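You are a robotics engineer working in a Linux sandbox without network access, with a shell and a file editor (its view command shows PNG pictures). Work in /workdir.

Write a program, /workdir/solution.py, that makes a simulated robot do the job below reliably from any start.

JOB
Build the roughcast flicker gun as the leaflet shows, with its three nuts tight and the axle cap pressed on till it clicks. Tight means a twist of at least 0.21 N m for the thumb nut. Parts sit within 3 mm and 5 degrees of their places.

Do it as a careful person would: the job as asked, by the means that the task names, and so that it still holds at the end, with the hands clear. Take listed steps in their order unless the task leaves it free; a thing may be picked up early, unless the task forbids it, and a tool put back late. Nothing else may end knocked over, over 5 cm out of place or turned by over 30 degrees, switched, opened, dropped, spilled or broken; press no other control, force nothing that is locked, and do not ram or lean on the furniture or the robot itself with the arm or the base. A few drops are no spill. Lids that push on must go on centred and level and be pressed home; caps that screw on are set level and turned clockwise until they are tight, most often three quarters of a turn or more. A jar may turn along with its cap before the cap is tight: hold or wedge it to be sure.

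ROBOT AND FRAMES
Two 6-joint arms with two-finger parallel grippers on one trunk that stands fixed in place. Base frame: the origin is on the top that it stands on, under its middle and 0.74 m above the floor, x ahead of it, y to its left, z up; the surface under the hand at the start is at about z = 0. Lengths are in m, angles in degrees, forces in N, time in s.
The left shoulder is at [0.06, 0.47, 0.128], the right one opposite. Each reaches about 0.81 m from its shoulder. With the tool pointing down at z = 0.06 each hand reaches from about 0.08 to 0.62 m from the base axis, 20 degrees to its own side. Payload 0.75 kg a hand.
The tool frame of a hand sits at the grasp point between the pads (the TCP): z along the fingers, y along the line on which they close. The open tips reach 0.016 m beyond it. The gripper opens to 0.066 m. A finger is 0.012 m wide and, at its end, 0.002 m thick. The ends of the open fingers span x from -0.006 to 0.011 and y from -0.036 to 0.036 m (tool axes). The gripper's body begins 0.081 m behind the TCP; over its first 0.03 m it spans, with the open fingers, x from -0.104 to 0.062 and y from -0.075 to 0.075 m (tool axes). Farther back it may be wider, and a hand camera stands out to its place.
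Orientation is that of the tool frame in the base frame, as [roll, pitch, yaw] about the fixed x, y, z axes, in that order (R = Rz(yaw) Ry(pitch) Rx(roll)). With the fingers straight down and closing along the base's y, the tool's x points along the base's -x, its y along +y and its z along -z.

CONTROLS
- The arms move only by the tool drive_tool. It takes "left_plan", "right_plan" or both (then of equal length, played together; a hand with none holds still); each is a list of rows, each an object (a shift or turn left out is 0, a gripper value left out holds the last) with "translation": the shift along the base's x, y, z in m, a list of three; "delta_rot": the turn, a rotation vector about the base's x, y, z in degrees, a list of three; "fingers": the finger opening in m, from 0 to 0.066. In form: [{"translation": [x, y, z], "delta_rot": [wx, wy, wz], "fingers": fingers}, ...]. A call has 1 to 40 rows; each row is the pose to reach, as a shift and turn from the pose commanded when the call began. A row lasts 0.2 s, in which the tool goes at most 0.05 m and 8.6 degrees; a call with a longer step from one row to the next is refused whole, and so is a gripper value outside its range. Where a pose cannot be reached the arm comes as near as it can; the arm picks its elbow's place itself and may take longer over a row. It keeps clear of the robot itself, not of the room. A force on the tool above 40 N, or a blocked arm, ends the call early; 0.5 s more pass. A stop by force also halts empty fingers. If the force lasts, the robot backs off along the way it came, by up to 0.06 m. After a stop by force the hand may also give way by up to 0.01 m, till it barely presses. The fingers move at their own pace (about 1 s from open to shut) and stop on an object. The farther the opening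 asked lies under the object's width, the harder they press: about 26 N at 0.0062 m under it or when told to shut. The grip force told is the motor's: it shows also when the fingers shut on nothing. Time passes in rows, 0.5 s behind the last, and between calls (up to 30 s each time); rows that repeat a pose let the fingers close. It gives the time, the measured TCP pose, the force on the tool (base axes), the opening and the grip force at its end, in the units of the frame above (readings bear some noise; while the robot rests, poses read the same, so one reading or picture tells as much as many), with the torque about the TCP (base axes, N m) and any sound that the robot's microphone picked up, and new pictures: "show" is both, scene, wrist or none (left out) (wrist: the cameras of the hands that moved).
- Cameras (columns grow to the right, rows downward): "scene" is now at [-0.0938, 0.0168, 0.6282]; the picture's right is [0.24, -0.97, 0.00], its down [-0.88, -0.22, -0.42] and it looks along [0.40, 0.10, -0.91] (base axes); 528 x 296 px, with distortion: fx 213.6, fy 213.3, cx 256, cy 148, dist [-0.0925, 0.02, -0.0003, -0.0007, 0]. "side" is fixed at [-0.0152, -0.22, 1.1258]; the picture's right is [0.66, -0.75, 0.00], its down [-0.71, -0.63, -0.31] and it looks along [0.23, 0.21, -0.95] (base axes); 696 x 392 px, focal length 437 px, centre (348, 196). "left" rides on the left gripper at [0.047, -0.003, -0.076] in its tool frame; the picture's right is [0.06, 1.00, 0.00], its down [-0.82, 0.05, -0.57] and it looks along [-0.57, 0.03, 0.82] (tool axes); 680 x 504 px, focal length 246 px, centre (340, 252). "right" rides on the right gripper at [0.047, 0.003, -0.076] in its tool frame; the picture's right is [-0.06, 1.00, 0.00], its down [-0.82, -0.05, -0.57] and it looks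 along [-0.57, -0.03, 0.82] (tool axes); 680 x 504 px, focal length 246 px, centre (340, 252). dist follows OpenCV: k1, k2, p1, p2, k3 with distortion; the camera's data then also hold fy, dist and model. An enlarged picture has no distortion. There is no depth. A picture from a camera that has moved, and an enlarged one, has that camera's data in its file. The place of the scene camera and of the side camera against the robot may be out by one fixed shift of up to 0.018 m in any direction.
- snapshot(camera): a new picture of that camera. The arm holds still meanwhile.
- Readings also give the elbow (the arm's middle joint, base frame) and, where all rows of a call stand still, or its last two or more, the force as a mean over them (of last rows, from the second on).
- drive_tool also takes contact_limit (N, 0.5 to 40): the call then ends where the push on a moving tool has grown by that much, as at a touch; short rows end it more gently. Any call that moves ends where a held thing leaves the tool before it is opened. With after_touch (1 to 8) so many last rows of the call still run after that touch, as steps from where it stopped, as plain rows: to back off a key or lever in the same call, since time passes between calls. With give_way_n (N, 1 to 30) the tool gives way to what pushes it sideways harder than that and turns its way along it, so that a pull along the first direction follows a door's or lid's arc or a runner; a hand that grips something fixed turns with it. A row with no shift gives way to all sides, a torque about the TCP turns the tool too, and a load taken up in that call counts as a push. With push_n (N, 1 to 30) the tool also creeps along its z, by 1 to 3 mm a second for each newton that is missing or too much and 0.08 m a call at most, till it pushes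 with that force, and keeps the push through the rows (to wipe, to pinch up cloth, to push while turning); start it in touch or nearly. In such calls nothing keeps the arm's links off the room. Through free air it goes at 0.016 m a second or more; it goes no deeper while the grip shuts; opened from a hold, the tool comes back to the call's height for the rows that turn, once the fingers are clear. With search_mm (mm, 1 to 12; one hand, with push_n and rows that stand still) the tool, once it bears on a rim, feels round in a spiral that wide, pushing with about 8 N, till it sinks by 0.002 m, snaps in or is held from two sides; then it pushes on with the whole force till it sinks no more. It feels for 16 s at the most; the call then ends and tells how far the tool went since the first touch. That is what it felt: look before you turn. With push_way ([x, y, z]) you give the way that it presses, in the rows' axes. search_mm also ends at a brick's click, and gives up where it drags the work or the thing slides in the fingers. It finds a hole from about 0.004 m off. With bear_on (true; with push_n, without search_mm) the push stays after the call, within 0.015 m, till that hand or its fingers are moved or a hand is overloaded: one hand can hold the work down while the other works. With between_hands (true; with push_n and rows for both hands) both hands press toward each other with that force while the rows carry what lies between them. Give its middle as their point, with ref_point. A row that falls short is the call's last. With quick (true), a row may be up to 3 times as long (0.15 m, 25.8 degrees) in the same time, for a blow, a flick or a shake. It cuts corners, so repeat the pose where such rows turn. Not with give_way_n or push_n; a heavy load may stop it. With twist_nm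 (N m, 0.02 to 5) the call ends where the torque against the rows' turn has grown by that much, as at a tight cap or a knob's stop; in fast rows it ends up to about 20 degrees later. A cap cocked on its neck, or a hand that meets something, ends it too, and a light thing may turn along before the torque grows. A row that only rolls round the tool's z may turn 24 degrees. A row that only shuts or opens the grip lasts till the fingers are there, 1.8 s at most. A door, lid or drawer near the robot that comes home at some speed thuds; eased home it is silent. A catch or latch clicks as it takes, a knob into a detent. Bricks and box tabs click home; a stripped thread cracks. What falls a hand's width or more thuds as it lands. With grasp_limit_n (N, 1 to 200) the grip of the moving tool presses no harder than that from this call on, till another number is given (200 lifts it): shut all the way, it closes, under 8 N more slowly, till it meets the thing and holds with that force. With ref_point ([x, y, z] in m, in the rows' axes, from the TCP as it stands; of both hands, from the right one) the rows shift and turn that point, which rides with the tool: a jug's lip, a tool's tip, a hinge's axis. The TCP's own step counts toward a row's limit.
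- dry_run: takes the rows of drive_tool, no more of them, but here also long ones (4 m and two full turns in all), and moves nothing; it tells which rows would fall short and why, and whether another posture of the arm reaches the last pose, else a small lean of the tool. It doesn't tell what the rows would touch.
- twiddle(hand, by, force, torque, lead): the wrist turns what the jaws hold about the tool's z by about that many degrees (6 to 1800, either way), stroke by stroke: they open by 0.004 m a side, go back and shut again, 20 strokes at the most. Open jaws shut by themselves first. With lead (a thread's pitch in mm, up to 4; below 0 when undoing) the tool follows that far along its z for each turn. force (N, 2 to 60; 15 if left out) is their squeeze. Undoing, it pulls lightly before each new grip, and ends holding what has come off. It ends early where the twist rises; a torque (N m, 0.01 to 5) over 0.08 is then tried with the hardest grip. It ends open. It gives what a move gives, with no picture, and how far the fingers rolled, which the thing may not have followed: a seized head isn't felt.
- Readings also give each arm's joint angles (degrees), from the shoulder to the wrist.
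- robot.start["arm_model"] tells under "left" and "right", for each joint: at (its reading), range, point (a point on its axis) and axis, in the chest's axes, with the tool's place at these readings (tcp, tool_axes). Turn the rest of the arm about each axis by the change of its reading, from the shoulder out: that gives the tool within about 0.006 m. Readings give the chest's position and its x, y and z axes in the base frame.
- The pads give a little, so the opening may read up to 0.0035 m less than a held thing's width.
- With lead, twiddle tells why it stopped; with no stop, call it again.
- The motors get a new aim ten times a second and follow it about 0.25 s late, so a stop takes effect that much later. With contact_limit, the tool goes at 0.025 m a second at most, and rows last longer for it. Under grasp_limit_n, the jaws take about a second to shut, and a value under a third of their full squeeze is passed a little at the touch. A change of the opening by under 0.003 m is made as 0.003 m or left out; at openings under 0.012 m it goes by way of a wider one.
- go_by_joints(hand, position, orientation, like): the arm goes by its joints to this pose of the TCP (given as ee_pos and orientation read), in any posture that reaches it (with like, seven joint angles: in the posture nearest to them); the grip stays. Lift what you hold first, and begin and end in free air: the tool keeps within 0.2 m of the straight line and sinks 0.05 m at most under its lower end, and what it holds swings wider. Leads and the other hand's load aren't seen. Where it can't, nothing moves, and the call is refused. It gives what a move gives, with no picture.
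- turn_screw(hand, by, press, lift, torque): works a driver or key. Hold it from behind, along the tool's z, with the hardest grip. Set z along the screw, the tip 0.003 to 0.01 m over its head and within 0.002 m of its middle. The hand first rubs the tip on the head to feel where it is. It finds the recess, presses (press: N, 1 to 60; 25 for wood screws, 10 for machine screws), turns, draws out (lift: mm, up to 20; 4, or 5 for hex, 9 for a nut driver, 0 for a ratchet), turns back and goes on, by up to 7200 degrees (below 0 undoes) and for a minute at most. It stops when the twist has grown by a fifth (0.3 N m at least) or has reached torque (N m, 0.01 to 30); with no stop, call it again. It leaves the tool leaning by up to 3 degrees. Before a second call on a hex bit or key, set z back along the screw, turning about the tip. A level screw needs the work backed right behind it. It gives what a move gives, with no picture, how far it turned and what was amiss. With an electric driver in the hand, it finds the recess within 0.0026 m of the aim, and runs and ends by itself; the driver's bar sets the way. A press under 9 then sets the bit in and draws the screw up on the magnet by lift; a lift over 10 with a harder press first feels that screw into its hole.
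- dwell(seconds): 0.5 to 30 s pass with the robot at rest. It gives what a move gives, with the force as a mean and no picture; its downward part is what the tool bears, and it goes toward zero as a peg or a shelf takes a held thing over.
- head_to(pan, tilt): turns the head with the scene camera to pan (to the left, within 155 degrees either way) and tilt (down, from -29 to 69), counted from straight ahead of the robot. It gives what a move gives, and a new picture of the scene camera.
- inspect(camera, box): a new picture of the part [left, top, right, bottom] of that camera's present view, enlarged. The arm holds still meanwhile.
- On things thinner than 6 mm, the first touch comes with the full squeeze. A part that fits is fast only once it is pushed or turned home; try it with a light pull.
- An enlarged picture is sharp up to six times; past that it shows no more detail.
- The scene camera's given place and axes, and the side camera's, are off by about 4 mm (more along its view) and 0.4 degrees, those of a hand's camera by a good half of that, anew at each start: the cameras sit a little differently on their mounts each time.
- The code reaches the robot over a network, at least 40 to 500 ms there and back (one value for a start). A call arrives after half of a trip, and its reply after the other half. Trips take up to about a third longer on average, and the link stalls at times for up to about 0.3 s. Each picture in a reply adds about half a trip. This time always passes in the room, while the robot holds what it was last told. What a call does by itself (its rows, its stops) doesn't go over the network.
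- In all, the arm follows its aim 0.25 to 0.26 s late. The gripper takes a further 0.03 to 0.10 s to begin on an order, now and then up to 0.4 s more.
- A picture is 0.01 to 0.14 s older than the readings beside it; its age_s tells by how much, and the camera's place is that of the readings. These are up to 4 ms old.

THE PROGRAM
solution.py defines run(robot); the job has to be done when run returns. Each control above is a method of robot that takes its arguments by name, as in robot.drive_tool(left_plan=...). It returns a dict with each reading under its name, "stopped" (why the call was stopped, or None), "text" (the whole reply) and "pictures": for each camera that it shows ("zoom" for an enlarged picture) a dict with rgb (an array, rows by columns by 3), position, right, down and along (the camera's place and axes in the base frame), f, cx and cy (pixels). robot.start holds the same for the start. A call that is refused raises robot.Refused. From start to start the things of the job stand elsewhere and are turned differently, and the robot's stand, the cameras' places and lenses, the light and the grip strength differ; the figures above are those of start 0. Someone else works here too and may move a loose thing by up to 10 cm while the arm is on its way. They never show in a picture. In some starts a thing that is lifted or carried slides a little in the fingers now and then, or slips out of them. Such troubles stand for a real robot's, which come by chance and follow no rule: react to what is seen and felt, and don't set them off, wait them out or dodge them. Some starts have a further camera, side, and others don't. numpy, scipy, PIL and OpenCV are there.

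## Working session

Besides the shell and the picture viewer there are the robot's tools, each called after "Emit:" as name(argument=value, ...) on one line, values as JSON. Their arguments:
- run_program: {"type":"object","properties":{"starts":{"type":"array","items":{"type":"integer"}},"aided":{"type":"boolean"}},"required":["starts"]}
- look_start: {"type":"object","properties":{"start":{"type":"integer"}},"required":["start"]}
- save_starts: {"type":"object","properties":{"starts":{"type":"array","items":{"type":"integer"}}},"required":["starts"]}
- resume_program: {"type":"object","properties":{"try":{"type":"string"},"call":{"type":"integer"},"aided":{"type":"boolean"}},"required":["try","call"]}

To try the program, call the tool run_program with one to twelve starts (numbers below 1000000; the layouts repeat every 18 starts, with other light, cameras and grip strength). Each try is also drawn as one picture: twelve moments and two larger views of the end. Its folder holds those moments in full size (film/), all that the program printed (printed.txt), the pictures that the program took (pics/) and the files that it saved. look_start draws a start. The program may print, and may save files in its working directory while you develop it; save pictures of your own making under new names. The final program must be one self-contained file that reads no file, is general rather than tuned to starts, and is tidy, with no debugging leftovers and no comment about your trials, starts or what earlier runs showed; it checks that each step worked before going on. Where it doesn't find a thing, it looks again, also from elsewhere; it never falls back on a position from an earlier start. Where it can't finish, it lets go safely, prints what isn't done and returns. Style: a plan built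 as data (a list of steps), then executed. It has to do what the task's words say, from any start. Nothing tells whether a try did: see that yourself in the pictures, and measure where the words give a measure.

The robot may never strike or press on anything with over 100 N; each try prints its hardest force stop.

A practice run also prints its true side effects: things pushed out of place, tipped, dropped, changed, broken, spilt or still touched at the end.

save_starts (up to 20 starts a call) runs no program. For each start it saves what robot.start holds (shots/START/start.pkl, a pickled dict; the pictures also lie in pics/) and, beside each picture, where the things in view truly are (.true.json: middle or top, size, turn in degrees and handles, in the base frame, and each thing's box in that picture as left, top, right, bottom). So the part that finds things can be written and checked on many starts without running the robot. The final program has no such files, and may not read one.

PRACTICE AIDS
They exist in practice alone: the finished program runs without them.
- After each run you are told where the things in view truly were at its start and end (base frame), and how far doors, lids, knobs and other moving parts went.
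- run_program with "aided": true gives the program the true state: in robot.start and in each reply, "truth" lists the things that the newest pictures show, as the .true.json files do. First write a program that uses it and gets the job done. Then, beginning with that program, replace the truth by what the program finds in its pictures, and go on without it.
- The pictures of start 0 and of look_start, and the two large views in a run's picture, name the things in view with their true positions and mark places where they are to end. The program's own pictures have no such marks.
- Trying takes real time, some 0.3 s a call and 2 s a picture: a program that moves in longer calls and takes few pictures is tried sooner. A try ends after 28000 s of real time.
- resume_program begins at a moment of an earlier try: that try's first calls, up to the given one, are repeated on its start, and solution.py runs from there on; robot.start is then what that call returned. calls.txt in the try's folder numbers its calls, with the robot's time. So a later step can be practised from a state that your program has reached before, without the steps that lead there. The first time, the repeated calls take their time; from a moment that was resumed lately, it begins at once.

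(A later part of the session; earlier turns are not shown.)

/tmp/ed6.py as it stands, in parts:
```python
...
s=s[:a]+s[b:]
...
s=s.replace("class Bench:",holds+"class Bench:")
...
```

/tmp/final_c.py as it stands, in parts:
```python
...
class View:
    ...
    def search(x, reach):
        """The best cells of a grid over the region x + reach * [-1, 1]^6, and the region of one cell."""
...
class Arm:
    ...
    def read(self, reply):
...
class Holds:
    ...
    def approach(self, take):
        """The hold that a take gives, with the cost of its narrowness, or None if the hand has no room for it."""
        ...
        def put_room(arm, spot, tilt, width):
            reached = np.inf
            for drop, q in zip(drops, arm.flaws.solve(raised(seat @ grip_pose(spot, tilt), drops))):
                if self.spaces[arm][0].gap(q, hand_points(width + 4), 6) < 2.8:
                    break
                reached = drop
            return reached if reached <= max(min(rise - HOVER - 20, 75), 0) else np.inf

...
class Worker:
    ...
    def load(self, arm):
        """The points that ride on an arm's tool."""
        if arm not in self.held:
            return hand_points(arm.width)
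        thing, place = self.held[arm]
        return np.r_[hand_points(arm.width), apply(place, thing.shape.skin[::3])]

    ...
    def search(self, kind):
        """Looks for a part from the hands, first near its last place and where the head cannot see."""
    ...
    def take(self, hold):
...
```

View /tmp/end_a.png

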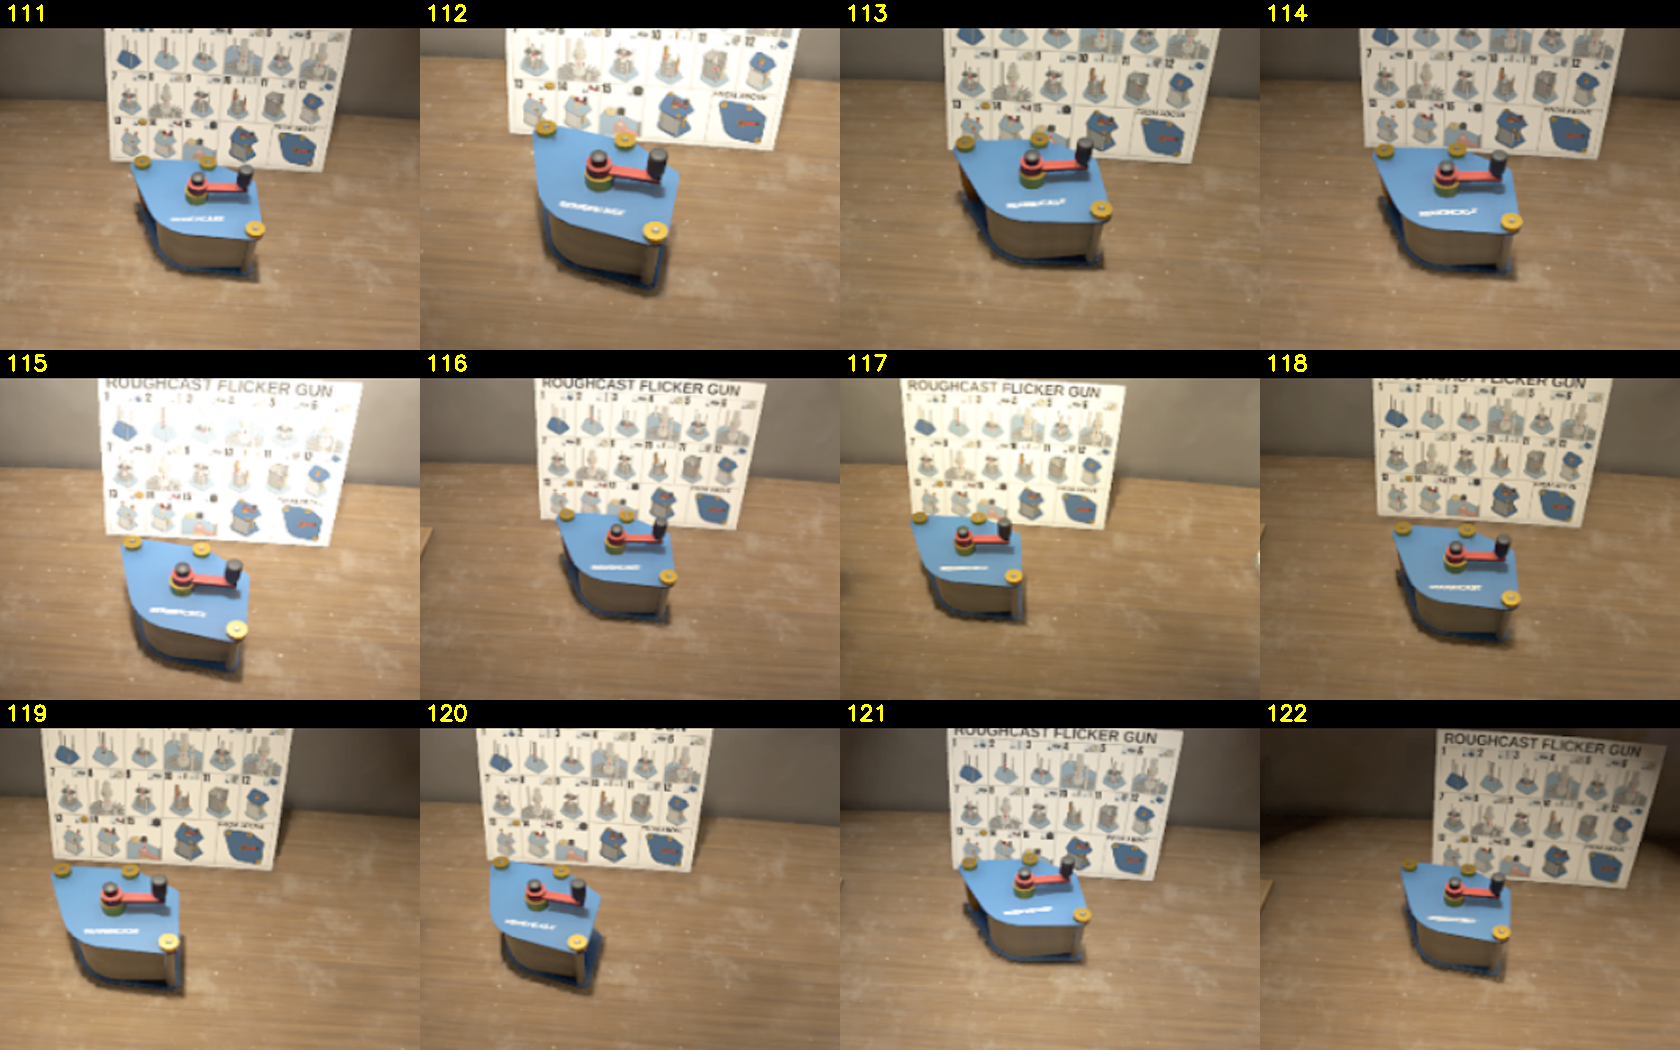

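View /tmp/end_b.png

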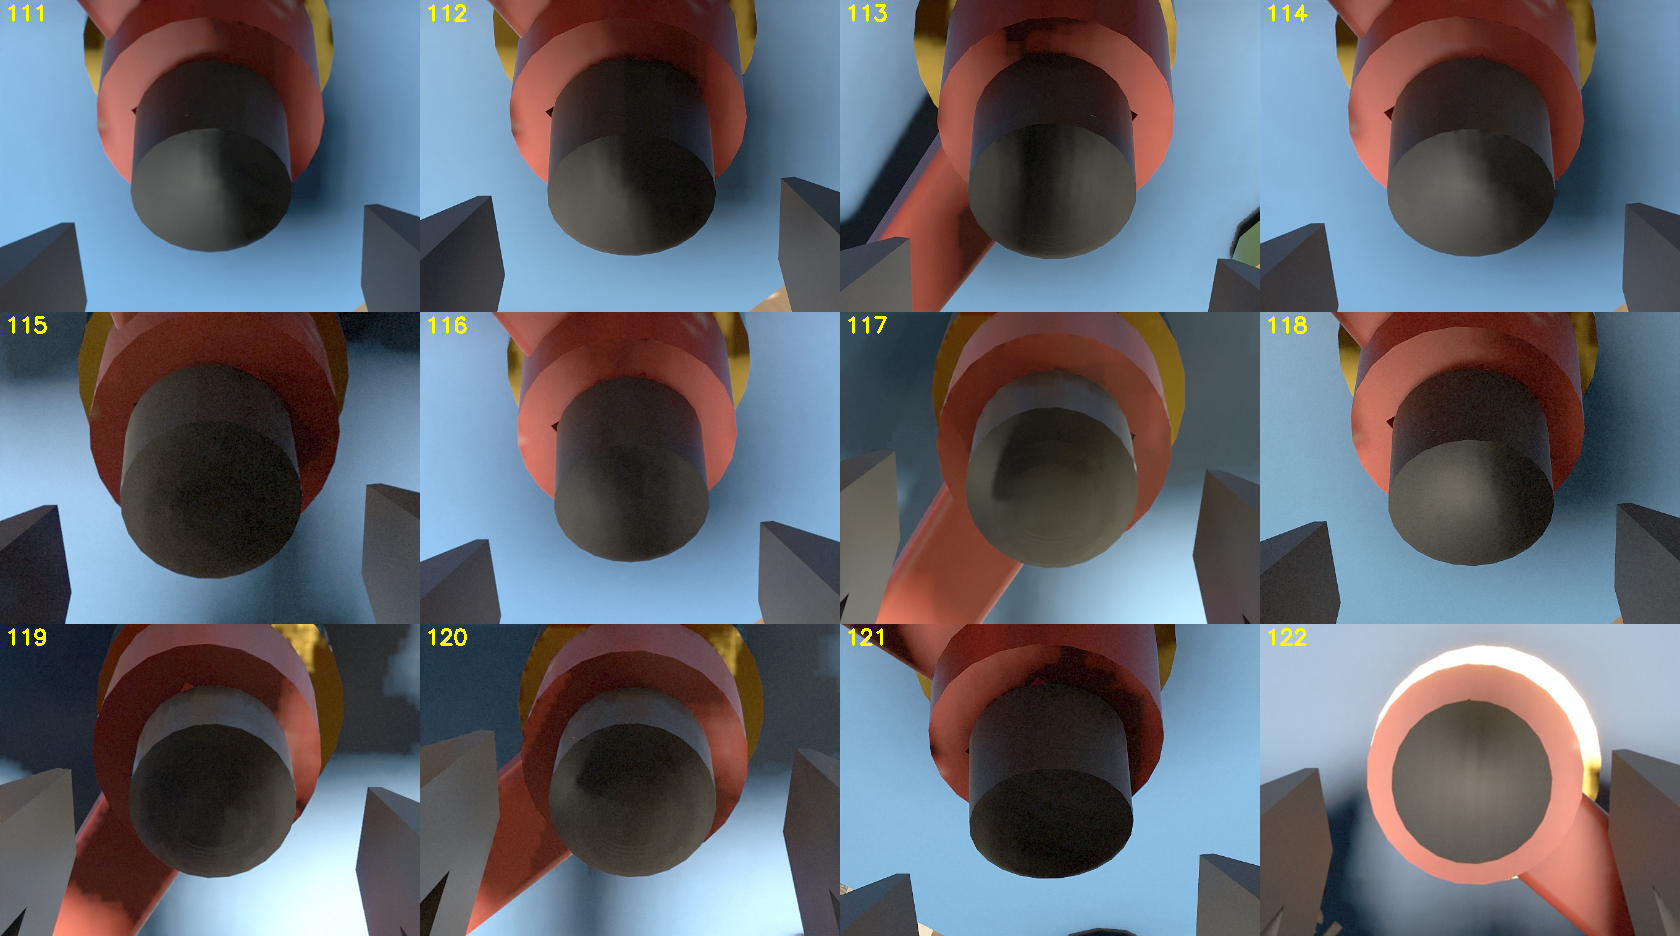

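View /workdir/runs/057_start119/film.png

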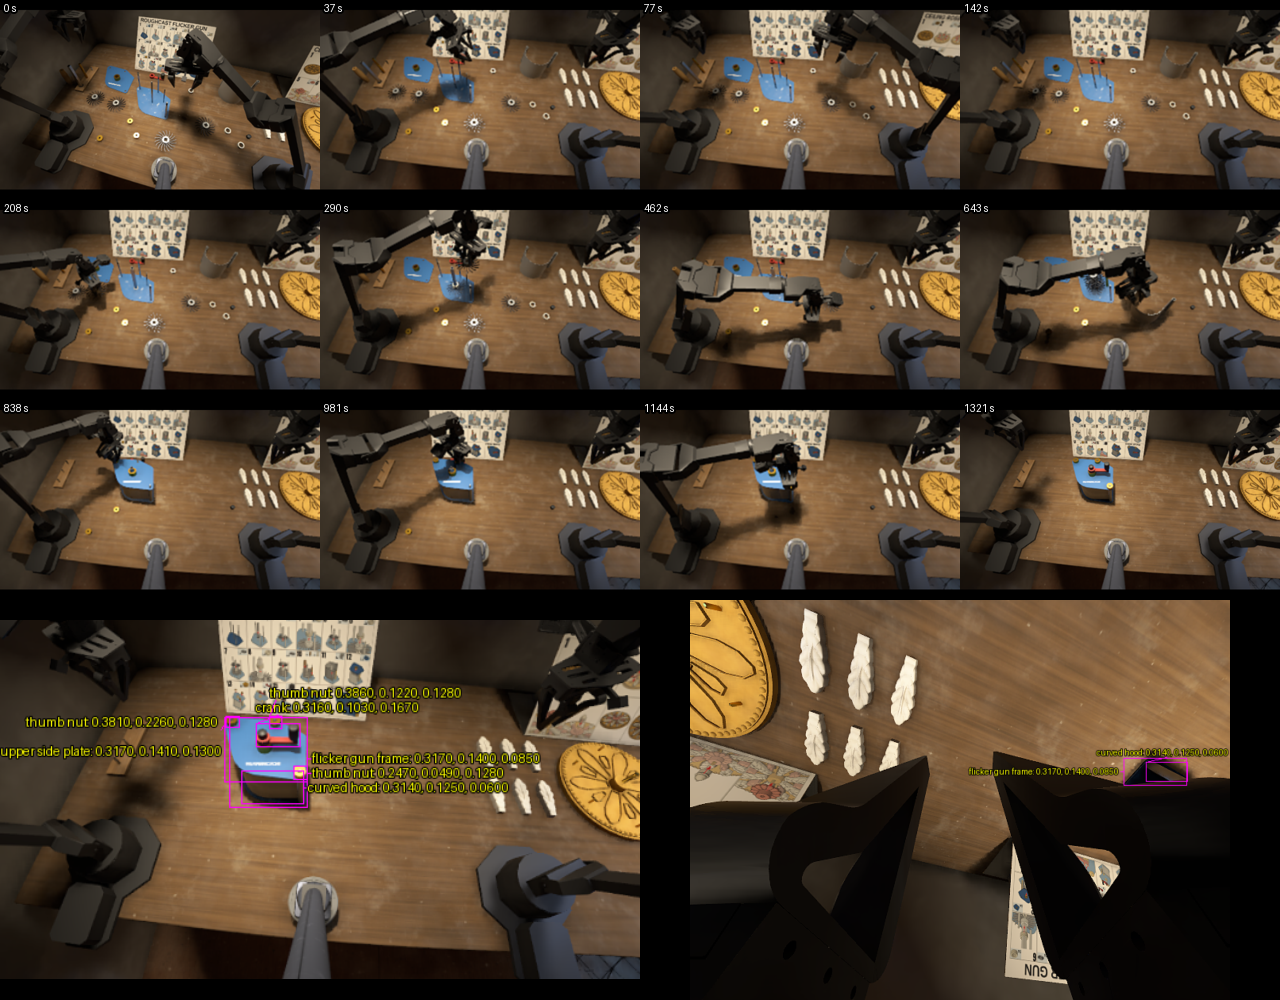

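```bash
cd /workdir && cat src/d_arm.py src/e_rig.py
```

```text
# ---------------------------------------------------------------- the arms

UPPER_ARM, FOREARM, HAND, ELBOW_SET = 305.9, 300.0, 199.7, 11.22
SHOULDER = {'left': np.array([60, 470, 128.0]), 'right': np.array([60, -470, 128.0])}
MOUNT = {'left': twist((47, -2.9, -75.75, -28.08, -26.46, 83.64)),
         'right': twist((47, 2.9, -75.6, -26.88, -28.54, 90.23))}
JOINT_LOW, JOINT_HIGH = np.array([-175, -104, 2, -175, 5, -175]), np.array([175, 70, 178, 175, 126, 175])
FRICTION = np.array([(0.27, 0.22, 0.1, 0.13, 0.15, 0.38), (-0.27, -0.15, -0.5, -0.13, -0.05, -0.33)])
SAG = np.array([(0, 1.45, 1.0, 0, 0.35, 0), (0, 0.48, 0.75, 0, 0.1, 0)])
LEANING = np.array([turn('y', -tilt) for tilt in np.arange(0, 45, 0.5)])
OPEN = 66.0


def links(side, q):
    """The elbow, the wrist and the tool's pose for the joint angles of an ideal arm."""
    base = shift(*SHOULDER[side]) @ turn('z', q[0])
    elbow = base @ turn('y', q[1] + ELBOW_SET) @ shift(z=UPPER_ARM)
    wrist = elbow @ turn('y', q[2] - ELBOW_SET) @ shift(z=FOREARM)
    return elbow[:3, 3], wrist[:3, 3], wrist @ turn('z', q[3]) @ turn('y', q[4]) @ turn('z', q[5]) @ shift(z=HAND)


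def chain(side, q):
    return links(side, q)[2]


def joints(side, T):
    """The joint angles of an ideal arm for tool poses; NaN where they are out of reach."""
    x, y, z = np.moveaxis(T[..., :3, 3] - HAND * T[..., :3, 2] - SHOULDER[side], -1, 0)
    reach, waist, lean = np.sqrt(x * x + y * y + z * z), np.arctan2(y, x), np.arctan2(np.hypot(x, y), z)
    with np.errstate(invalid='ignore'):
        upper = lean - np.arccos((UPPER_ARM ** 2 + reach ** 2 - FOREARM ** 2) / (2 * UPPER_ARM * reach))
        fore = lean + np.arccos((FOREARM ** 2 + reach ** 2 - UPPER_ARM ** 2) / (2 * FOREARM * reach))
    cw, sw, cf, sf = np.cos(waist), np.sin(waist), np.cos(fore), np.sin(fore)
    back = np.stack([cw * cf, sw * cf, -sf, -sw, cw, 0 * cw, cw * sf, sw * sf, cf], -1).reshape(x.shape + (3, 3))
    M = back @ T[..., :3, :3]
    q = np.stack([waist, upper, fore - upper, np.arctan2(M[..., 1, 2], M[..., 0, 2]),
                  np.arccos(np.clip(M[..., 2, 2], -1, 1)), np.arctan2(M[..., 2, 1], -M[..., 2, 0])], -1)
    return np.degrees(q) + (0, -ELBOW_SET, ELBOW_SET, 0, 0, 0)


def burden(q):
    """The arm's own weight on each joint, roughly from 0 to 1."""
    upper, fore = np.radians(q[..., 1] + ELBOW_SET), np.radians(q[..., 1] + q[..., 2])
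    roll, pitch = np.radians(q[..., 3]), np.radians(q[..., 4])
    hand = np.sin(fore) * np.cos(pitch) + np.cos(fore) * np.sin(pitch) * np.cos(roll)
    none = 0 * hand
    shoulder, elbow = np.sin(upper) + 0.55 * np.sin(fore) + 0.1 * hand, np.sin(fore) + 0.2 * hand
    return np.stack([none, shoulder, elbow, none, hand, none], -1)


def span(*postures):
    """Roughly how far the hand goes through these postures."""
    return norm(np.diff(postures, axis=0) * (9.5, 9.5, 7.5, 3.5, 4, 2), axis=1).sum()


def sweep(side, a, b, shares):
    """Postures between two others: the first three joints go evenly, and the tool keeps its lean as it swings."""
    tools = [chain(side, a + (b - a) * s) for s in np.linspace(0, 1, 7)]
    swing = wrap(np.diff([np.degrees(np.arctan2(T[1, 1], T[0, 1])) for T in tools])).sum()
    rest = untwist(inv(turn('z', swing) @ tools[0]) @ tools[-1])[3:]
    poses = []
    for s in shares:
        T = turn('z', swing * s) @ tools[0] @ twist(np.r_[0, 0, 0, rest * s])
        T[:3, 3] = links(side, a + (b - a) * s)[1] + HAND * T[:3, 2]
        poses.append(T)
    return joints(side, np.array(poses))


def pointing(heading, tilt=0.0):
    """A tool that points down, leant by tilt toward heading. With tilt above 0 its camera is underneath."""
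    return turn('z', heading) @ turn('y', 180 - tilt)


def camera_pose(picture):
    T = shift(*np.array(picture['position']) * 1000)
    T[:3, :3] = Rotation.from_matrix(np.c_[picture['right'], picture['down'], picture['along']]).as_matrix()
    return T


class Flaws:
    """How an arm differs from its readings: joint offsets, sag, the camera's seat and the arm's stand."""
    DOUBT = np.array([3.0] * 6 + [0.4, 0.6, 0.2] + [2.0] * 3 + [0.25] * 3 + [4, 4, 1.5, 0.4, 0.4])
    USUAL = np.array([0.0] * 6 + [0.1, -0.5, 0] + [0] * 11)

    def __init__(self, side, values=USUAL):
        self.side, self.values = side, np.array(values)
        self.mount = twist(values[9:15]) @ MOUNT[side]
        self.stand = shift(*SHOULDER[side]) @ twist([*values[15:], 0]) @ shift(*-SHOULDER[side])

    def bend(self, q):
        return self.values[:6] + burden(q) * (0, *self.values[6:8], 0, self.values[8], 0)

    def tool(self, q):
        return self.stand @ chain(self.side, q + self.bend(q))

    def camera(self, q):
        return self.tool(q) @ self.mount

    def solve(self, T):
        q = joints(self.side, inv(self.stand) @ T)
        return q - self.bend(q - self.bend(q))


class Arm:
    """One arm: true poses from its readings, and moves that allow for the friction in its joints."""

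    def __init__(self, rig, side):
        self.rig, self.side, self.flaws = rig, side, Flaws(side)
        self.offset, self.offsets = np.zeros(3), 0
        self.friction, self.rising, self.lost = FRICTION.copy(), np.zeros(6, int), True
        self.read(rig.robot.start)
        self.aim, self.goal = chain(side, self.q), self.q

    def read(self, reply):
        T = shift(*np.array(reply[self.side + '_ee_pos']) * 1000)
        T[:3, :3] = Rotation.from_euler('xyz', reply[self.side + '_orientation'], degrees=True).as_matrix()
        picture = (reply.get('pictures') or {}).get(self.side)
        if picture:
            self.offsets += 1
            self.offset += (T[:3, 3] - self.told(picture)[:3, 3] - self.offset) / self.offsets
        self.q = joints(self.side, shift(*-self.offset) @ T)
        self.width, self.angles = reply[self.side + '_width'] * 1000, list(reply[self.side + '_joint angles'])
        self.force = np.array(reply[self.side + '_contact_force'])
        self.torque = -T[:3, 2] @ reply[self.side + '_ft_torque']

    def told(self, picture):
        return camera_pose(picture) @ inv(MOUNT[self.side])

    @property
    def tool(self):
        return self.flaws.tool(self.q)

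    def jaws(self, tool=None, width=None):
        tool, width = self.tool if tool is None else tool, self.width if width is None else width
        return [(finger, tool @ shift(y=s * width / 2)) for finger, s in zip(FINGERS, (1, -1))]

    def body(self):
        """The fingers, the palm and the forearm, with their poses."""
        forearm = shift(*links(self.side, self.q)[0]) @ turn('z', self.q[0]) @ turn('y', self.q[1] + self.q[2])
        return self.jaws() + [(PALM, self.tool), (LIMB, forearm)]

    def glance(self, q):
        """A blank view as the hand's camera would have it in a posture."""
        lens = self.rig.robot.start['pictures'][self.side]
        return View(np.ones_like(lens['rgb']), self.flaws.camera(q), lens['f'], lens['cx'], lens['cy'])

    def look(self, points=None, box=None):
        """A picture from the hand, enlarged on the points or on a box if there is one."""
        if points is not None:
            picture = self.rig.enlarge(self.side, self.glance(self.q), points)
        elif box is not None:
            picture = self.rig.call('inspect', camera=self.side, box=box)['pictures']['zoom']
        else:
            picture = self.rig.call('snapshot', camera=self.side)['pictures'][self.side]
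        self.q = joints(self.side, self.told(picture))
        return as_view(picture, self.flaws.camera(self.q))

    def overview(self):
        """The table as the hand sees it."""
        size = self.glance(self.q).size
        return from_above([self.look(box=(np.array([x, y, x + 0.53, y + 0.53]) * np.tile(size, 2)).tolist())
                           for x, y in itertools.product((0, 0.47), repeat=2)])

    def lag(self, q):
        """How far each joint ends from its command when it comes falling, and when it comes rising."""
        return self.friction + SAG * burden(q)

    def regain(self):
        """After a stop the commanded pose is not known: this sets it anew. The hand has to be in free air."""
        if self.lost:
            command = self.q - self.lag(self.q).mean(0)
            self.aim, self.goal, self.lost = chain(self.side, command), self.q, False
            self.rig.call('go_by_joints', hand=self.side, position=(self.aim[:3, 3] / 1000).tolist(),
                          orientation=Rotation.from_matrix(self.aim[:3, :3]).as_euler('xyz', degrees=True).tolist(),
                          like=self.angles)

    def halted(self):
        self.aim, self.goal, self.lost = chain(self.side, self.q - self.lag(self.q).mean(0)), self.q, True

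    def send(self, aims, fingers=None, **options):
        """Plays commanded poses, one a row."""
        while aims:
            rows = []
            for aim in aims[:40]:
                spin = Rotation.from_matrix(aim[:3, :3] @ self.aim[:3, :3].T).as_rotvec(degrees=True)
                if norm(spin) > 150:
                    break
                rows.append({'translation': ((aim - self.aim)[:3, 3] / 1000).tolist(), 'delta_rot': spin.tolist()})
            if fingers is not None:
                rows[0]['fingers'] = float(np.clip(fingers, 0, OPEN)) / 1000
            reply = self.rig.call('drive_tool', **{self.side + '_plan': rows}, **options)
            self.aim, aims = aims[len(rows) - 1], aims[len(rows):]
            if reply['stopped']:
                self.halted()
                if 'left the tool' in reply['stopped']:
                    raise Lost('the %s hand lost what it held' % self.side)
                break
        return reply

    def play(self, path, pace=40.0, free=True, rest=0, **options):
        """Follows joint angles at `pace` mm a row. In free air the end teaches what the joints lag."""
        aims, command, moved = [], joints(self.side, self.aim), np.zeros(6)
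        for q in path:
            if np.isnan(q).any():
                raise Trouble('the %s arm cannot reach a pose' % self.side)
            rising = np.where(abs(q - self.goal) > 0.04, q > self.goal, self.rising)
            self.rising, moved = rising, moved * (rising == self.rising) + abs(q - self.goal)
            target = q - self.lag(q)[rising, range(6)]
            bare = untwist(inv(chain(self.side, self.goal)) @ chain(self.side, q))
            count = int(np.ceil(max(norm(bare[:3]) / pace, norm(bare[3:]) / 7.5, abs(q - self.goal).max() / 12, 1e-3)))
            while True:
                steps = [chain(self.side, command + (target - command) * (k + 1) / count) for k in range(count)]
                gaps = np.array([untwist(inv(a) @ b) for a, b in zip([chain(self.side, command)] + steps, steps)])
                if norm(gaps[:, :3], axis=1).max() < 48 and norm(gaps[:, 3:], axis=1).max() < 8.4:
                    break
                count += 1
            aims, command, self.goal = aims + steps, target, q
        reply = self.send(aims + aims[-1:] * rest, **options)
        if free and reply['stopped']:
            raise Trouble('the %s arm was stopped: %s' % (self.side, reply['stopped']))
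        if free and not self.lost:
            self.friction[self.rising, range(6)] += 0.4 * (moved > 0.3) * np.clip(self.q - self.goal, -1, 1)
        return reply

    def line(self, T, start=None, step=15.0):
        """Joint angles along a straight way to a true pose."""
        start = self.flaws.tool(self.goal) if start is None else start
        way, spin = (T - start)[:3, 3], untwist(T @ inv(start))[3:]
        count = int(np.ceil(max(norm(way) / step, norm(spin) / 7, 1e-3)))
        poses = []
        for k in np.arange(1, count + 1) / count:
            poses.append(twist(np.r_[0, 0, 0, spin * k]) @ start)
            poses[-1][:3, 3] = start[:3, 3] + way * k
        return np.clip(self.flaws.solve(np.array(poses)), JOINT_LOW + 1.5, JOINT_HIGH - 1.5)

    def leant(self, T, pivot=0.0):
        """The pose itself if the elbow stays well bent, or else leant toward the shoulder about a point of its axis."""
        at = shift(*apply(T, (0, 0, pivot)))
        heading = turn('z', np.degrees(np.arctan2(*(at[:3, 3] - SHOULDER[self.side])[1::-1])))
        poses = at @ heading @ LEANING @ inv(at @ heading) @ T
        return poses[np.argmax(np.r_[self.flaws.solve(poses[:-1])[:, 2] > 32, True])]

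    def move(self, T, pace=25.0, **options):
        return self.play(self.line(T, step=max(pace, 5)), pace, **options)

    def roll(self, angle, pace=23.5, **options):
        """Turns the wrist alone; above 0 is clockwise for a tool that points down."""
        count = int(np.ceil(abs(angle) / pace))
        rows = [{'delta_rot': (self.aim[:3, 2] * angle * (k + 1) / count).tolist()} for k in range(count)]
        reply = self.rig.call('drive_tool', **{self.side + '_plan': rows}, **options)
        self.aim, self.goal = self.aim @ turn('z', angle), self.goal + (0, 0, 0, 0, 0, angle)
        if reply['stopped']:
            self.halted()
        return reply

    def grip(self, width, **options):
        return self.send([self.aim], fingers=width, **options)


def as_view(picture, pose):
    return View(np.ascontiguousarray(picture['rgb']), pose, picture['f'], picture['cx'], picture['cy'])
# ---------------------------------------------------------------- the robot as a whole

HEAD_DOUBT = np.array([10, 10, 10, 0.4, 0.4, 0.4])
CALIBRATION = [(360, 380, 240, -20, 20), (300, 200, 235, 0, 0), (200, 150, 235, -50, 0), (330, 90, 240, 90, 0),
               (310, 100, 240, 155, 0), (330, 50, 240, 150, -30), (240, 30, 300, -20, 25), (230, 60, 235, 25, 15),
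               (300, 110, 240, -100, 0), (240, 240, 230, -160, 0)]


class Rig:
    """Both arms and the head camera, all calibrated against the grain of the table top."""

    def __init__(self, robot):
        self.robot, self.heard = robot, ''
        self.arms = {side: Arm(self, side) for side in SHOULDER}
        self.lens, self.head_flaw = None, np.eye(4)

    def call(self, name, **arguments):
        try:
            reply = getattr(self.robot, name)(**arguments)
        except self.robot.Refused as refusal:
            raise Trouble('%s was refused: %s' % (name, refusal))
        if 'left_ee_pos' in reply:
            for arm in self.arms.values():
                arm.read(reply)
        if not reply.get('stopped'):
            reply['stopped'] = 'out of reach' if 'hand out of reach' in reply['text'] else None
        self.heard += str(reply.get('heard') or '')
        return reply

    def prepare(self):
        """Lifts both hands out of the head's sight, calibrates, and gives the view of the whole table."""
        for side, arm in self.arms.items():
            arm.regain()
            arm.move(arm.leant(shift(z=max(300 - arm.tool[2, 3], 0)) @ arm.tool))
            arm.play([self.rest(side)])
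        self.lens = self.call('head_to', pan=5, tilt=62)['pictures']['scene']
        return self.calibrate(self.overview())

    def enlarge(self, camera, view, points, zoom=None, bulge=0.0):
        uv = view.project(np.asarray(points, float)) - (view.cx, view.cy)
        uv = uv * (1 + bulge * np.minimum((uv ** 2).sum(1, keepdims=True) / view.f ** 2, 1.5)) + (view.cx, view.cy)
        low, high = np.clip(uv.min(0), 0, view.size), np.clip(uv.max(0), 0, view.size)
        size = view.size / (zoom or np.clip((view.size / (high - low + 1)).min(), 1.05, 6))
        corner = np.clip((low + high - size) / 2, 0, view.size - size)
        return self.call('inspect', camera=camera, box=np.r_[corner, corner + size].tolist())['pictures']['zoom']

    def head_view(self, picture):
        return as_view(picture, self.head_flaw @ camera_pose(picture))

    def head_look(self, points, zoom=None):
        return self.head_view(self.enlarge('scene', self.head_view(self.lens), points, zoom, 0.85 * self.lens['dist'][0]))

    def overview(self):
        """The whole table as the head sees it."""
        return from_above(list(self.tiles(table_points(40).reshape(-1, 3))))

    def tiles(self, points, zoom=3.6):
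        lens = self.head_view(self.lens)
        uv = lens.project(points) - (lens.cx, lens.cy)
        uv = uv * (1 + 0.85 * self.lens['dist'][0] * np.minimum((uv ** 2).sum(1, keepdims=True) / lens.f ** 2, 1.5))
        uv, size = np.clip(uv + (lens.cx, lens.cy), 0, lens.size), lens.size / zoom

        def spread(values, width):
            count = int(np.ceil(max(np.ptp(values) - width, 0) / (0.9 * width))) + 1
            return np.linspace(values.min(), max(values.max() - width, values.min()), count)

        for top in spread(uv[:, 1], size[1]):
            for left in spread(uv[abs(uv[:, 1] - top - size[1] / 2) <= size[1] / 2 + 1, 0], size[0]):
                corner = np.minimum((left, top), lens.size - size)
                reply = self.call('inspect', camera='scene', box=np.r_[corner, corner + size].tolist())
                yield self.head_view(reply['pictures']['zoom'])

    def calibrate(self, overview):
        """Fits the flaws of both arms and of the head so that all cameras see the table's grain in one place."""
        sightings, x = [], np.zeros(6 + 2 * len(Flaws.DOUBT))
        eye = shift(*overview.pose[:3, 3])

        def unpack(x):
            values = Flaws.USUAL + Flaws.DOUBT * x[6:].reshape(2, -1)
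            return eye @ twist(x[:6] * HEAD_DOUBT) @ inv(eye), {s: Flaws(s, v) for s, v in zip(SHOULDER, values)}

        def misses(x):
            head, flaws = unpack(x)
            return np.array([(meet(flaws[side].camera(q), own) - meet(head @ overview.pose, other))[:, :2]
                             for side, q, own, other in sightings])

        for side, arm in self.arms.items():
            for place in CALIBRATION:
                arm.play([self.posture(side, *place)], rest=1)
                rays = match_table(arm.look(), overview)
                if rays:
                    some = np.linspace(0, len(rays[0]) - 1, 40).astype(int)
                    sightings.append((side, arm.q, rays[0][some], rays[1][some]))
            arm.play([self.rest(side)])
        while min(sum(s[0] == side for s in sightings) for side in SHOULDER) >= 5:
            x = least_squares(lambda x: np.r_[misses(x).ravel(), x], x, method='lm').x
            errors = norm(misses(x), axis=2).mean(1)
            if errors.max() < 1.2:
                self.head_flaw, flaws = unpack(x)
                for side, arm in self.arms.items():
                    arm.flaws = flaws[side]
                return overview.moved(self.head_flaw)
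            sightings.pop(errors.argmax())
        raise Trouble('the cameras could not be matched to each other')

    def posture(self, side, x, y, z, swing=0.0, tilt=0.0):
        """Joint angles for a place given as for the left arm; swing turns the tool from the arm's own heading."""
        s = 1 if side == 'left' else -1
        heading = np.degrees(np.arctan2(s * y - SHOULDER[side][1], x - SHOULDER[side][0]))
        return self.arms[side].flaws.solve(shift(x, s * y, z) @ pointing(heading + s * swing, tilt))

    def rest(self, side):
        return self.posture(side, 270, 370, 310)
```

```bash
cd /workdir && cat src/g_space.py; awk 'length>125 {print FILENAME": "FNR": "length}' src/*.py; grep -n "#" solution.py | grep -v "# ------"
```

```text
# ---------------------------------------------------------------- free space

PAD = np.array([2.5, 0, 11])
STAND_RADIUS, GUARD_RADIUS = 82.0, 108.0


@functools.lru_cache(64)
def hand_points(width):
    jaws = [finger.skin[::2] + (0, side * width / 2, 0) for finger, side in zip(FINGERS, (1, -1))]
    return np.concatenate(jaws + [PALM.skin, THROAT.skin])


class Space:
    """What an arm has to keep clear of: things, walls and its own stand."""

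    def __init__(self, arm, things, walls):
        self.arm, self.walls = arm, np.array(walls)
        self.tree = cKDTree(np.concatenate([t.points for t in things]), balanced_tree=False, compact_nodes=False)

    def gap(self, q, points, enough=20.0):
        """The least distance from the arm, with these points riding on its tool, to anything but the table."""
        if not ((q > JOINT_LOW) & (q < JOINT_HIGH)).all():
            return -np.inf
        elbow, wrist, _ = links(self.arm.side, q)
        tool, radius = self.arm.flaws.tool(q), np.where(abs(points[:, 0]) > 36, STAND_RADIUS, GUARD_RADIUS)
        limb, points = np.linspace(elbow, wrist, 10), apply(tool, points)
        corner = SHOULDER[self.arm.side][:2] + polar(300 * np.sin(np.radians(q[1])), q[0])
        stand = (norm(points[:, :2] - SHOULDER[self.arm.side][:2], axis=1) - radius)[points[:, 2] < 190].min(initial=np.inf)
        wall = (self.walls - np.r_[points[:, :2], limb[:, :2] + 40, [corner + 40]].max(0)).min()
        rough = min(stand, wall, PALM.bottom(tool) - 2,
                    self.tree.query(limb, distance_upper_bound=enough + 45)[0].min() - 45, points[:, 2].min() + enough - 1)
        return min(rough, self.tree.query(points, distance_upper_bound=enough)[0].min(), enough)

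    def route(self, start, goal, points, margin=12.0):
        """Postures that lead to the goal with the margin to spare."""
        side, flaws, rng = self.arm.side, self.arm.flaws, np.random.default_rng(0)
        ends = [(q, min(self.gap(q, points), apply(flaws.tool(q), points)[:, 2].min(), margin) - 1) for q in (start, goal)]

        def leg(a, b, step):
            count = int(span(a, b) / step) + 1
            return sweep(side, a, b, np.arange(1, count + 1) / count)

        def free(a, b):
            way = leg(a, b, 14)
            if not abs(np.diff([a, *way, b], axis=0)).max() < 15:
                return False
            for q in rng.permutation(way):
                near = min([margin] + [gap + 0.1 * span(q, end) for end, gap in ends])
                if self.gap(q, points, margin) < near or apply(flaws.tool(q), points)[:, 2].min() < near:
                    return False
            return True

        def through(*vias):
            return np.concatenate([leg(a, b, 38) for a, b in itertools.pairwise((start, *vias, goal))])

        if free(start, goal):
            return through()
        vias, out, back = [], [], []
        shares = np.r_[np.zeros(12), np.ones(12), rng.random(26)]
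        for share, spread in itertools.product(shares, (0.3, 0.5, 0.8, 1.1, 1.4, 1.8)):
            tool = flaws.tool(sweep(side, start, goal, [share])[0])
            tool[:3, 3] += rng.normal((0, 0, 90), 55) * spread
            q = flaws.solve(self.arm.leant(tool))
            if tool[2, 3] > 60 and self.gap(q, points, margin + 5) >= margin + 5:
                vias.append((q, min(tool[2, 3], 300)))
        for q, z in sorted(vias, key=lambda via: span(start, via[0], goal)):
            leaves, arrives = free(start, q), free(q, goal)
            if leaves and arrives:
                return through(q)
            out, back = out + [(q, z)] * leaves, back + [(q, z)] * arrives
        pairs = [(span(start, a, b, goal) - 4 * min(za, zb), a, b) for (a, za), (b, zb) in itertools.product(out, back)]
        for _, a, b in sorted(pairs, key=lambda pair: pair[0])[:400]:
            if free(a, b):
                return through(a, b)
        raise Trouble('no free way for the %s arm' % side)
src/h_grips.py: 140: 127
```

```bash
cd /workdir && sed -n 136,142p src/h_grips.py; python3 - <<'EOF'
import cv2,glob,numpy as np,re
calls={int(l.split()[0]):float(l.split()[1]) for l in open('runs/057_start119/calls.txt') if l[0].isdigit()}
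fs=sorted(glob.glob('runs/057_start119/pics/*.png'))
import json
print(len(fs), fs[:3], json.load(open(fs[300].replace('.png','.json'))).keys())
sel=[f for f in fs if 385<int(re.search(r'/(\d+)_',f.split('pics')[1]).group(1))<460 and ('left' in f or 'right' in f)]
print(len(sel))
ims=[]
for f in sel[:16]:
    c=cv2.resize(cv2.imread(f),(400,296)); c=(255*(c/255.)**.7).astype(np.uint8); cv2.putText(c,f.split('/')[-1],(5,20),0,.6,(0,255,255),2); ims.append(c)
while len(ims)%4: ims.append(0*ims[0])
cv2.imwrite('/tmp/m.png',np.vstack([np.hstack(ims[i:i+4]) for i in range(0,len(ims),4)]))
EOF
```

```text
            drop = put_room(take.arm, turned, take.tilt, take.spec.width)
            if cost + drop / 25 < least:
                hold = self.rooms[k] = self.rooms[k] if k in self.rooms else self.approach(take)
                if hold and cost + drop / 25 + hold.cost < least:
                    best = hold._replace(cost=cost + drop / 25 + hold.cost, spin=turned.heading - take.spot.heading, drop=drop)
        return best
Traceback (most recent call last):
  File "<stdin>", line 5, in <module>
IndexError: list index out of range
```

View /tmp/m.png

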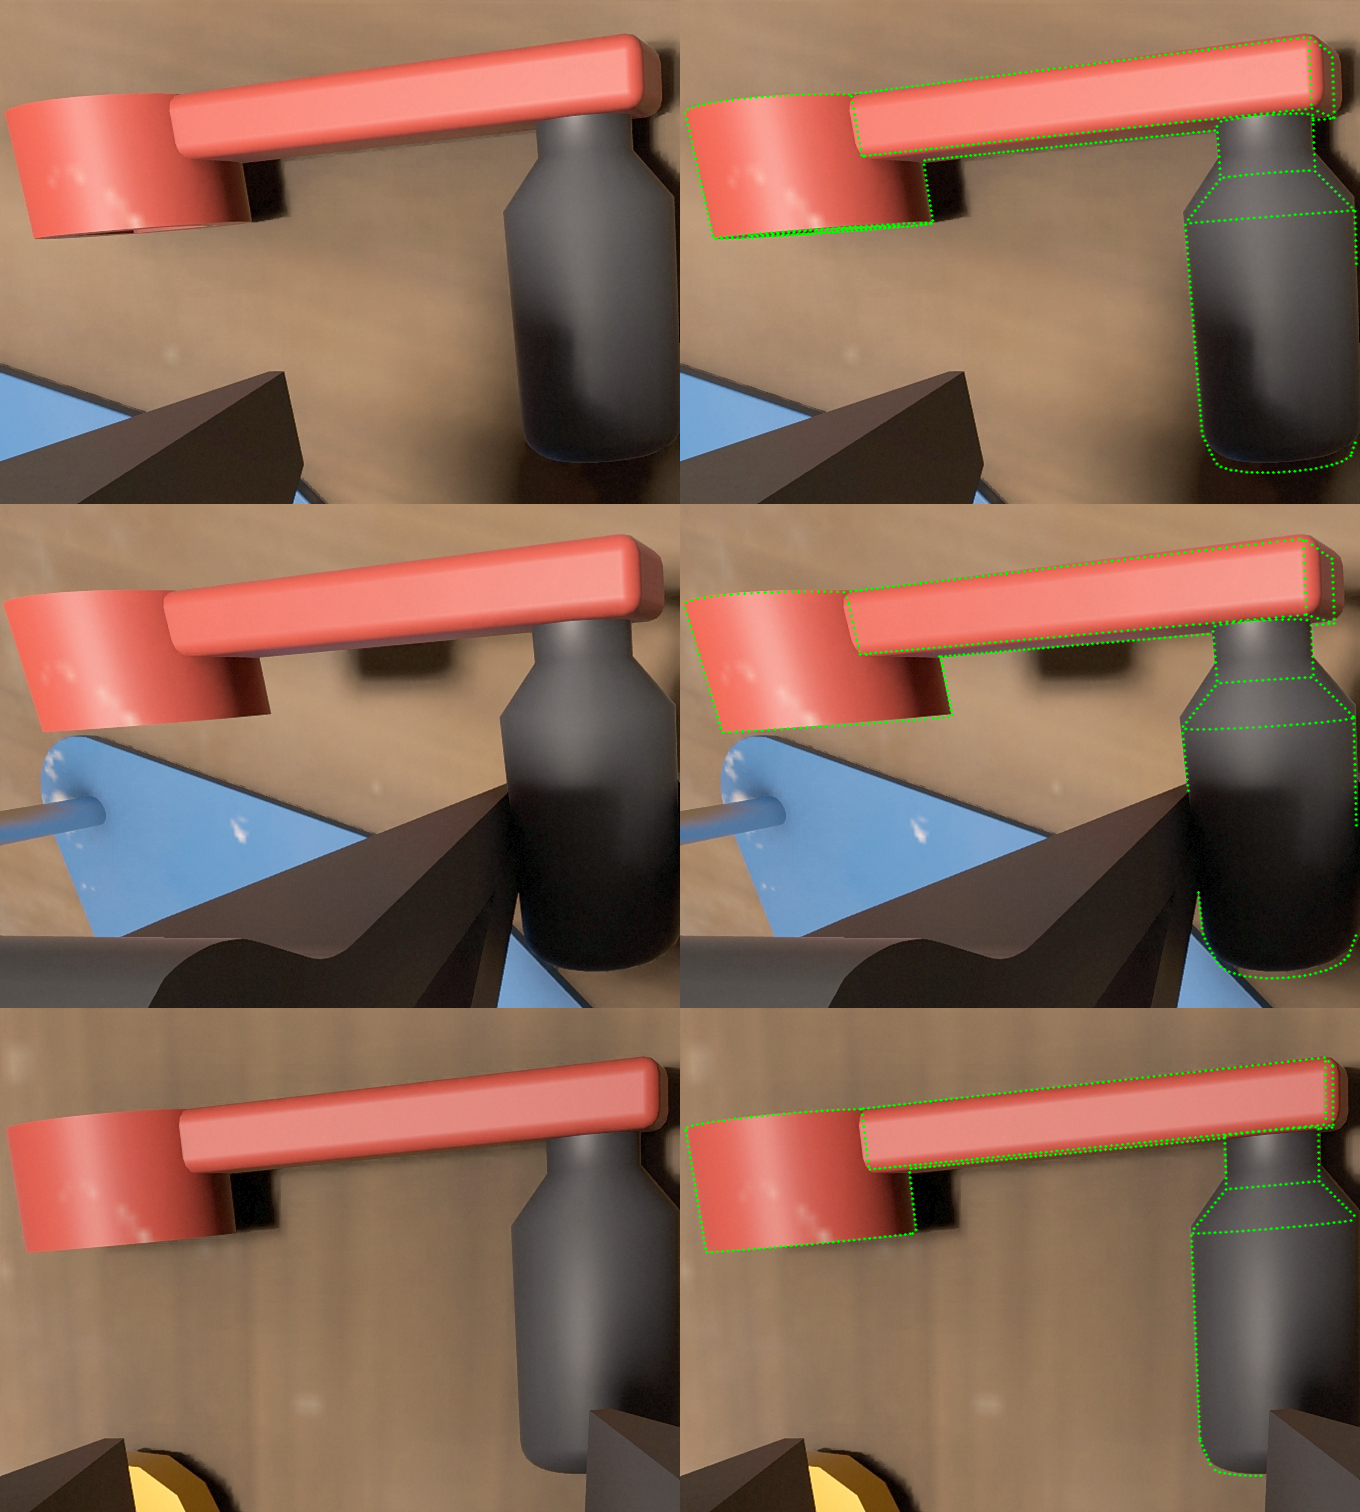

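```bash
cd /workdir && python3 - <<'EOF'
import cv2,glob,numpy as np,re,os
fs=sorted(glob.glob('runs/057_start119/pics/*.png'),key=lambda f:int(os.path.basename(f).split('_')[0]))
print(len(fs))
sel=[f for f in fs if 395<int(os.path.basename(f).split('_')[0])<500 and ('left' in f or 'right' in f)]
print([os.path.basename(f) for f in sel])
ims=[]
for f in sel[:16]:
    c=cv2.resize(cv2.imread(f),(400,296)); c=(255*(c/255.)**.7).astype(np.uint8); cv2.putText(c,f.split('/')[-1],(5,20),0,.6,(0,255,255),2); ims.append(c)
while len(ims)%4: ims.append(0*ims[0])
cv2.imwrite('/tmp/m2.png',np.vstack([np.hstack(ims[i:i+4]) for i in range(0,len(ims),4)]))
EOF
```

```text
296
['396_right.png', '403_right.png', '407_right.png', '414_right.png', '421_left.png', '428_left.png', '433_left.png', '444_left.png', '450_left.png', '456_left.png', '460_left.png', '470_left.png', '474_left.png', '481_left.png', '485_left.png', '494_left.png']
```

View /tmp/m2.png

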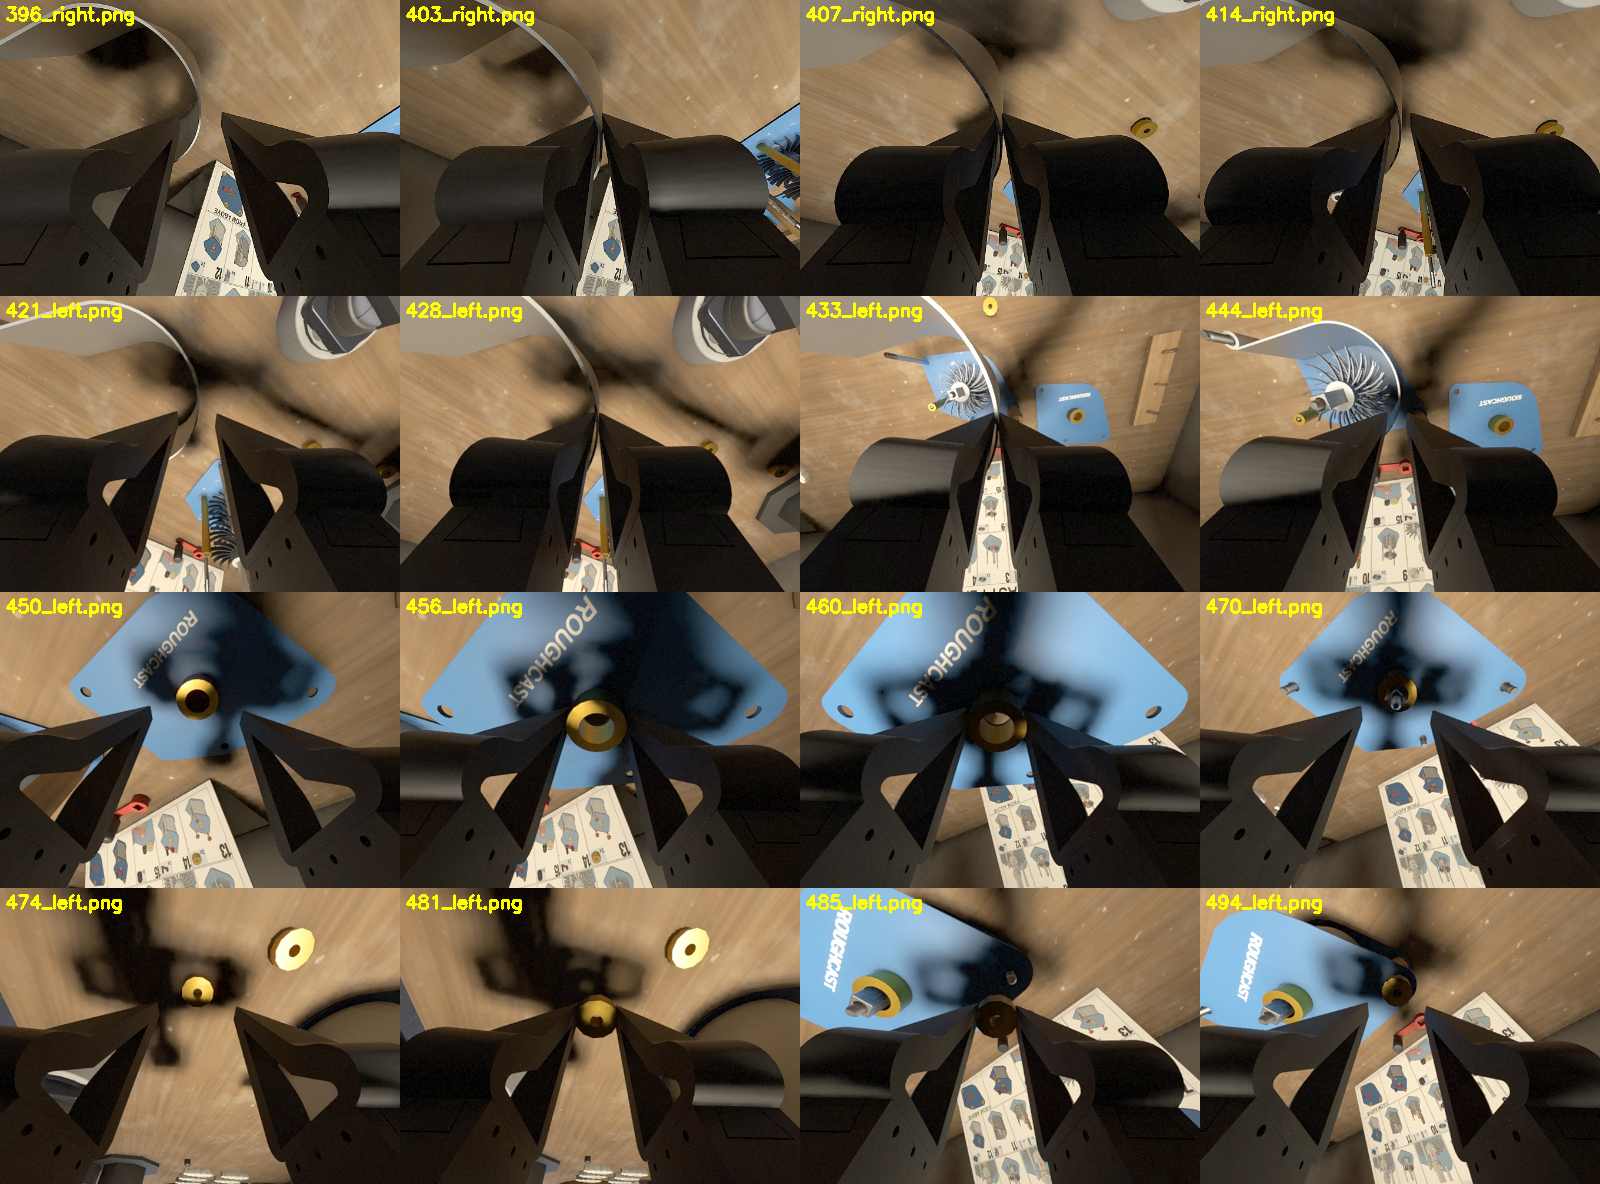

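```bash
cd /workdir && python3 - <<'EOF'
p='src/h_grips.py'; s=open(p).read()
old=s[s.index("            drop = put_room(take.arm"):s.index("        return best\n\n\nclass Bench")]
new="""            drop = put_room(take.arm, turned, take.tilt, take.spec.width)
            cost += drop / 25
            if cost < least:
                hold = self.rooms[k] = self.rooms[k] if k in self.rooms else self.approach(take)
                if hold and cost + hold.cost < least:
                    best = hold._replace(cost=cost + hold.cost, spin=turned.heading - take.spot.heading, drop=drop)
"""
open(p,'w').write(s.replace(old,new))
EOF
python3 dev/build.py && cp solution.py /tmp/final_d.py && diff /tmp/final_c.py solution.py; rm -rf /tmp/src_058; cp -r src /tmp/src_058
```

```text
1361c1361,1362
<             if cost + drop / 25 < least:
---
>             cost += drop / 25
>             if cost < least:
1363,1364c1364,1365
<                 if hold and cost + drop / 25 + hold.cost < least:
<                     best = hold._replace(cost=cost + drop / 25 + hold.cost, spin=turned.heading - take.spot.heading, drop=drop)
---
>                 if hold and cost + hold.cost < least:
>                     best = hold._replace(cost=cost + hold.cost, spin=turned.heading - take.spot.heading, drop=drop)
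```

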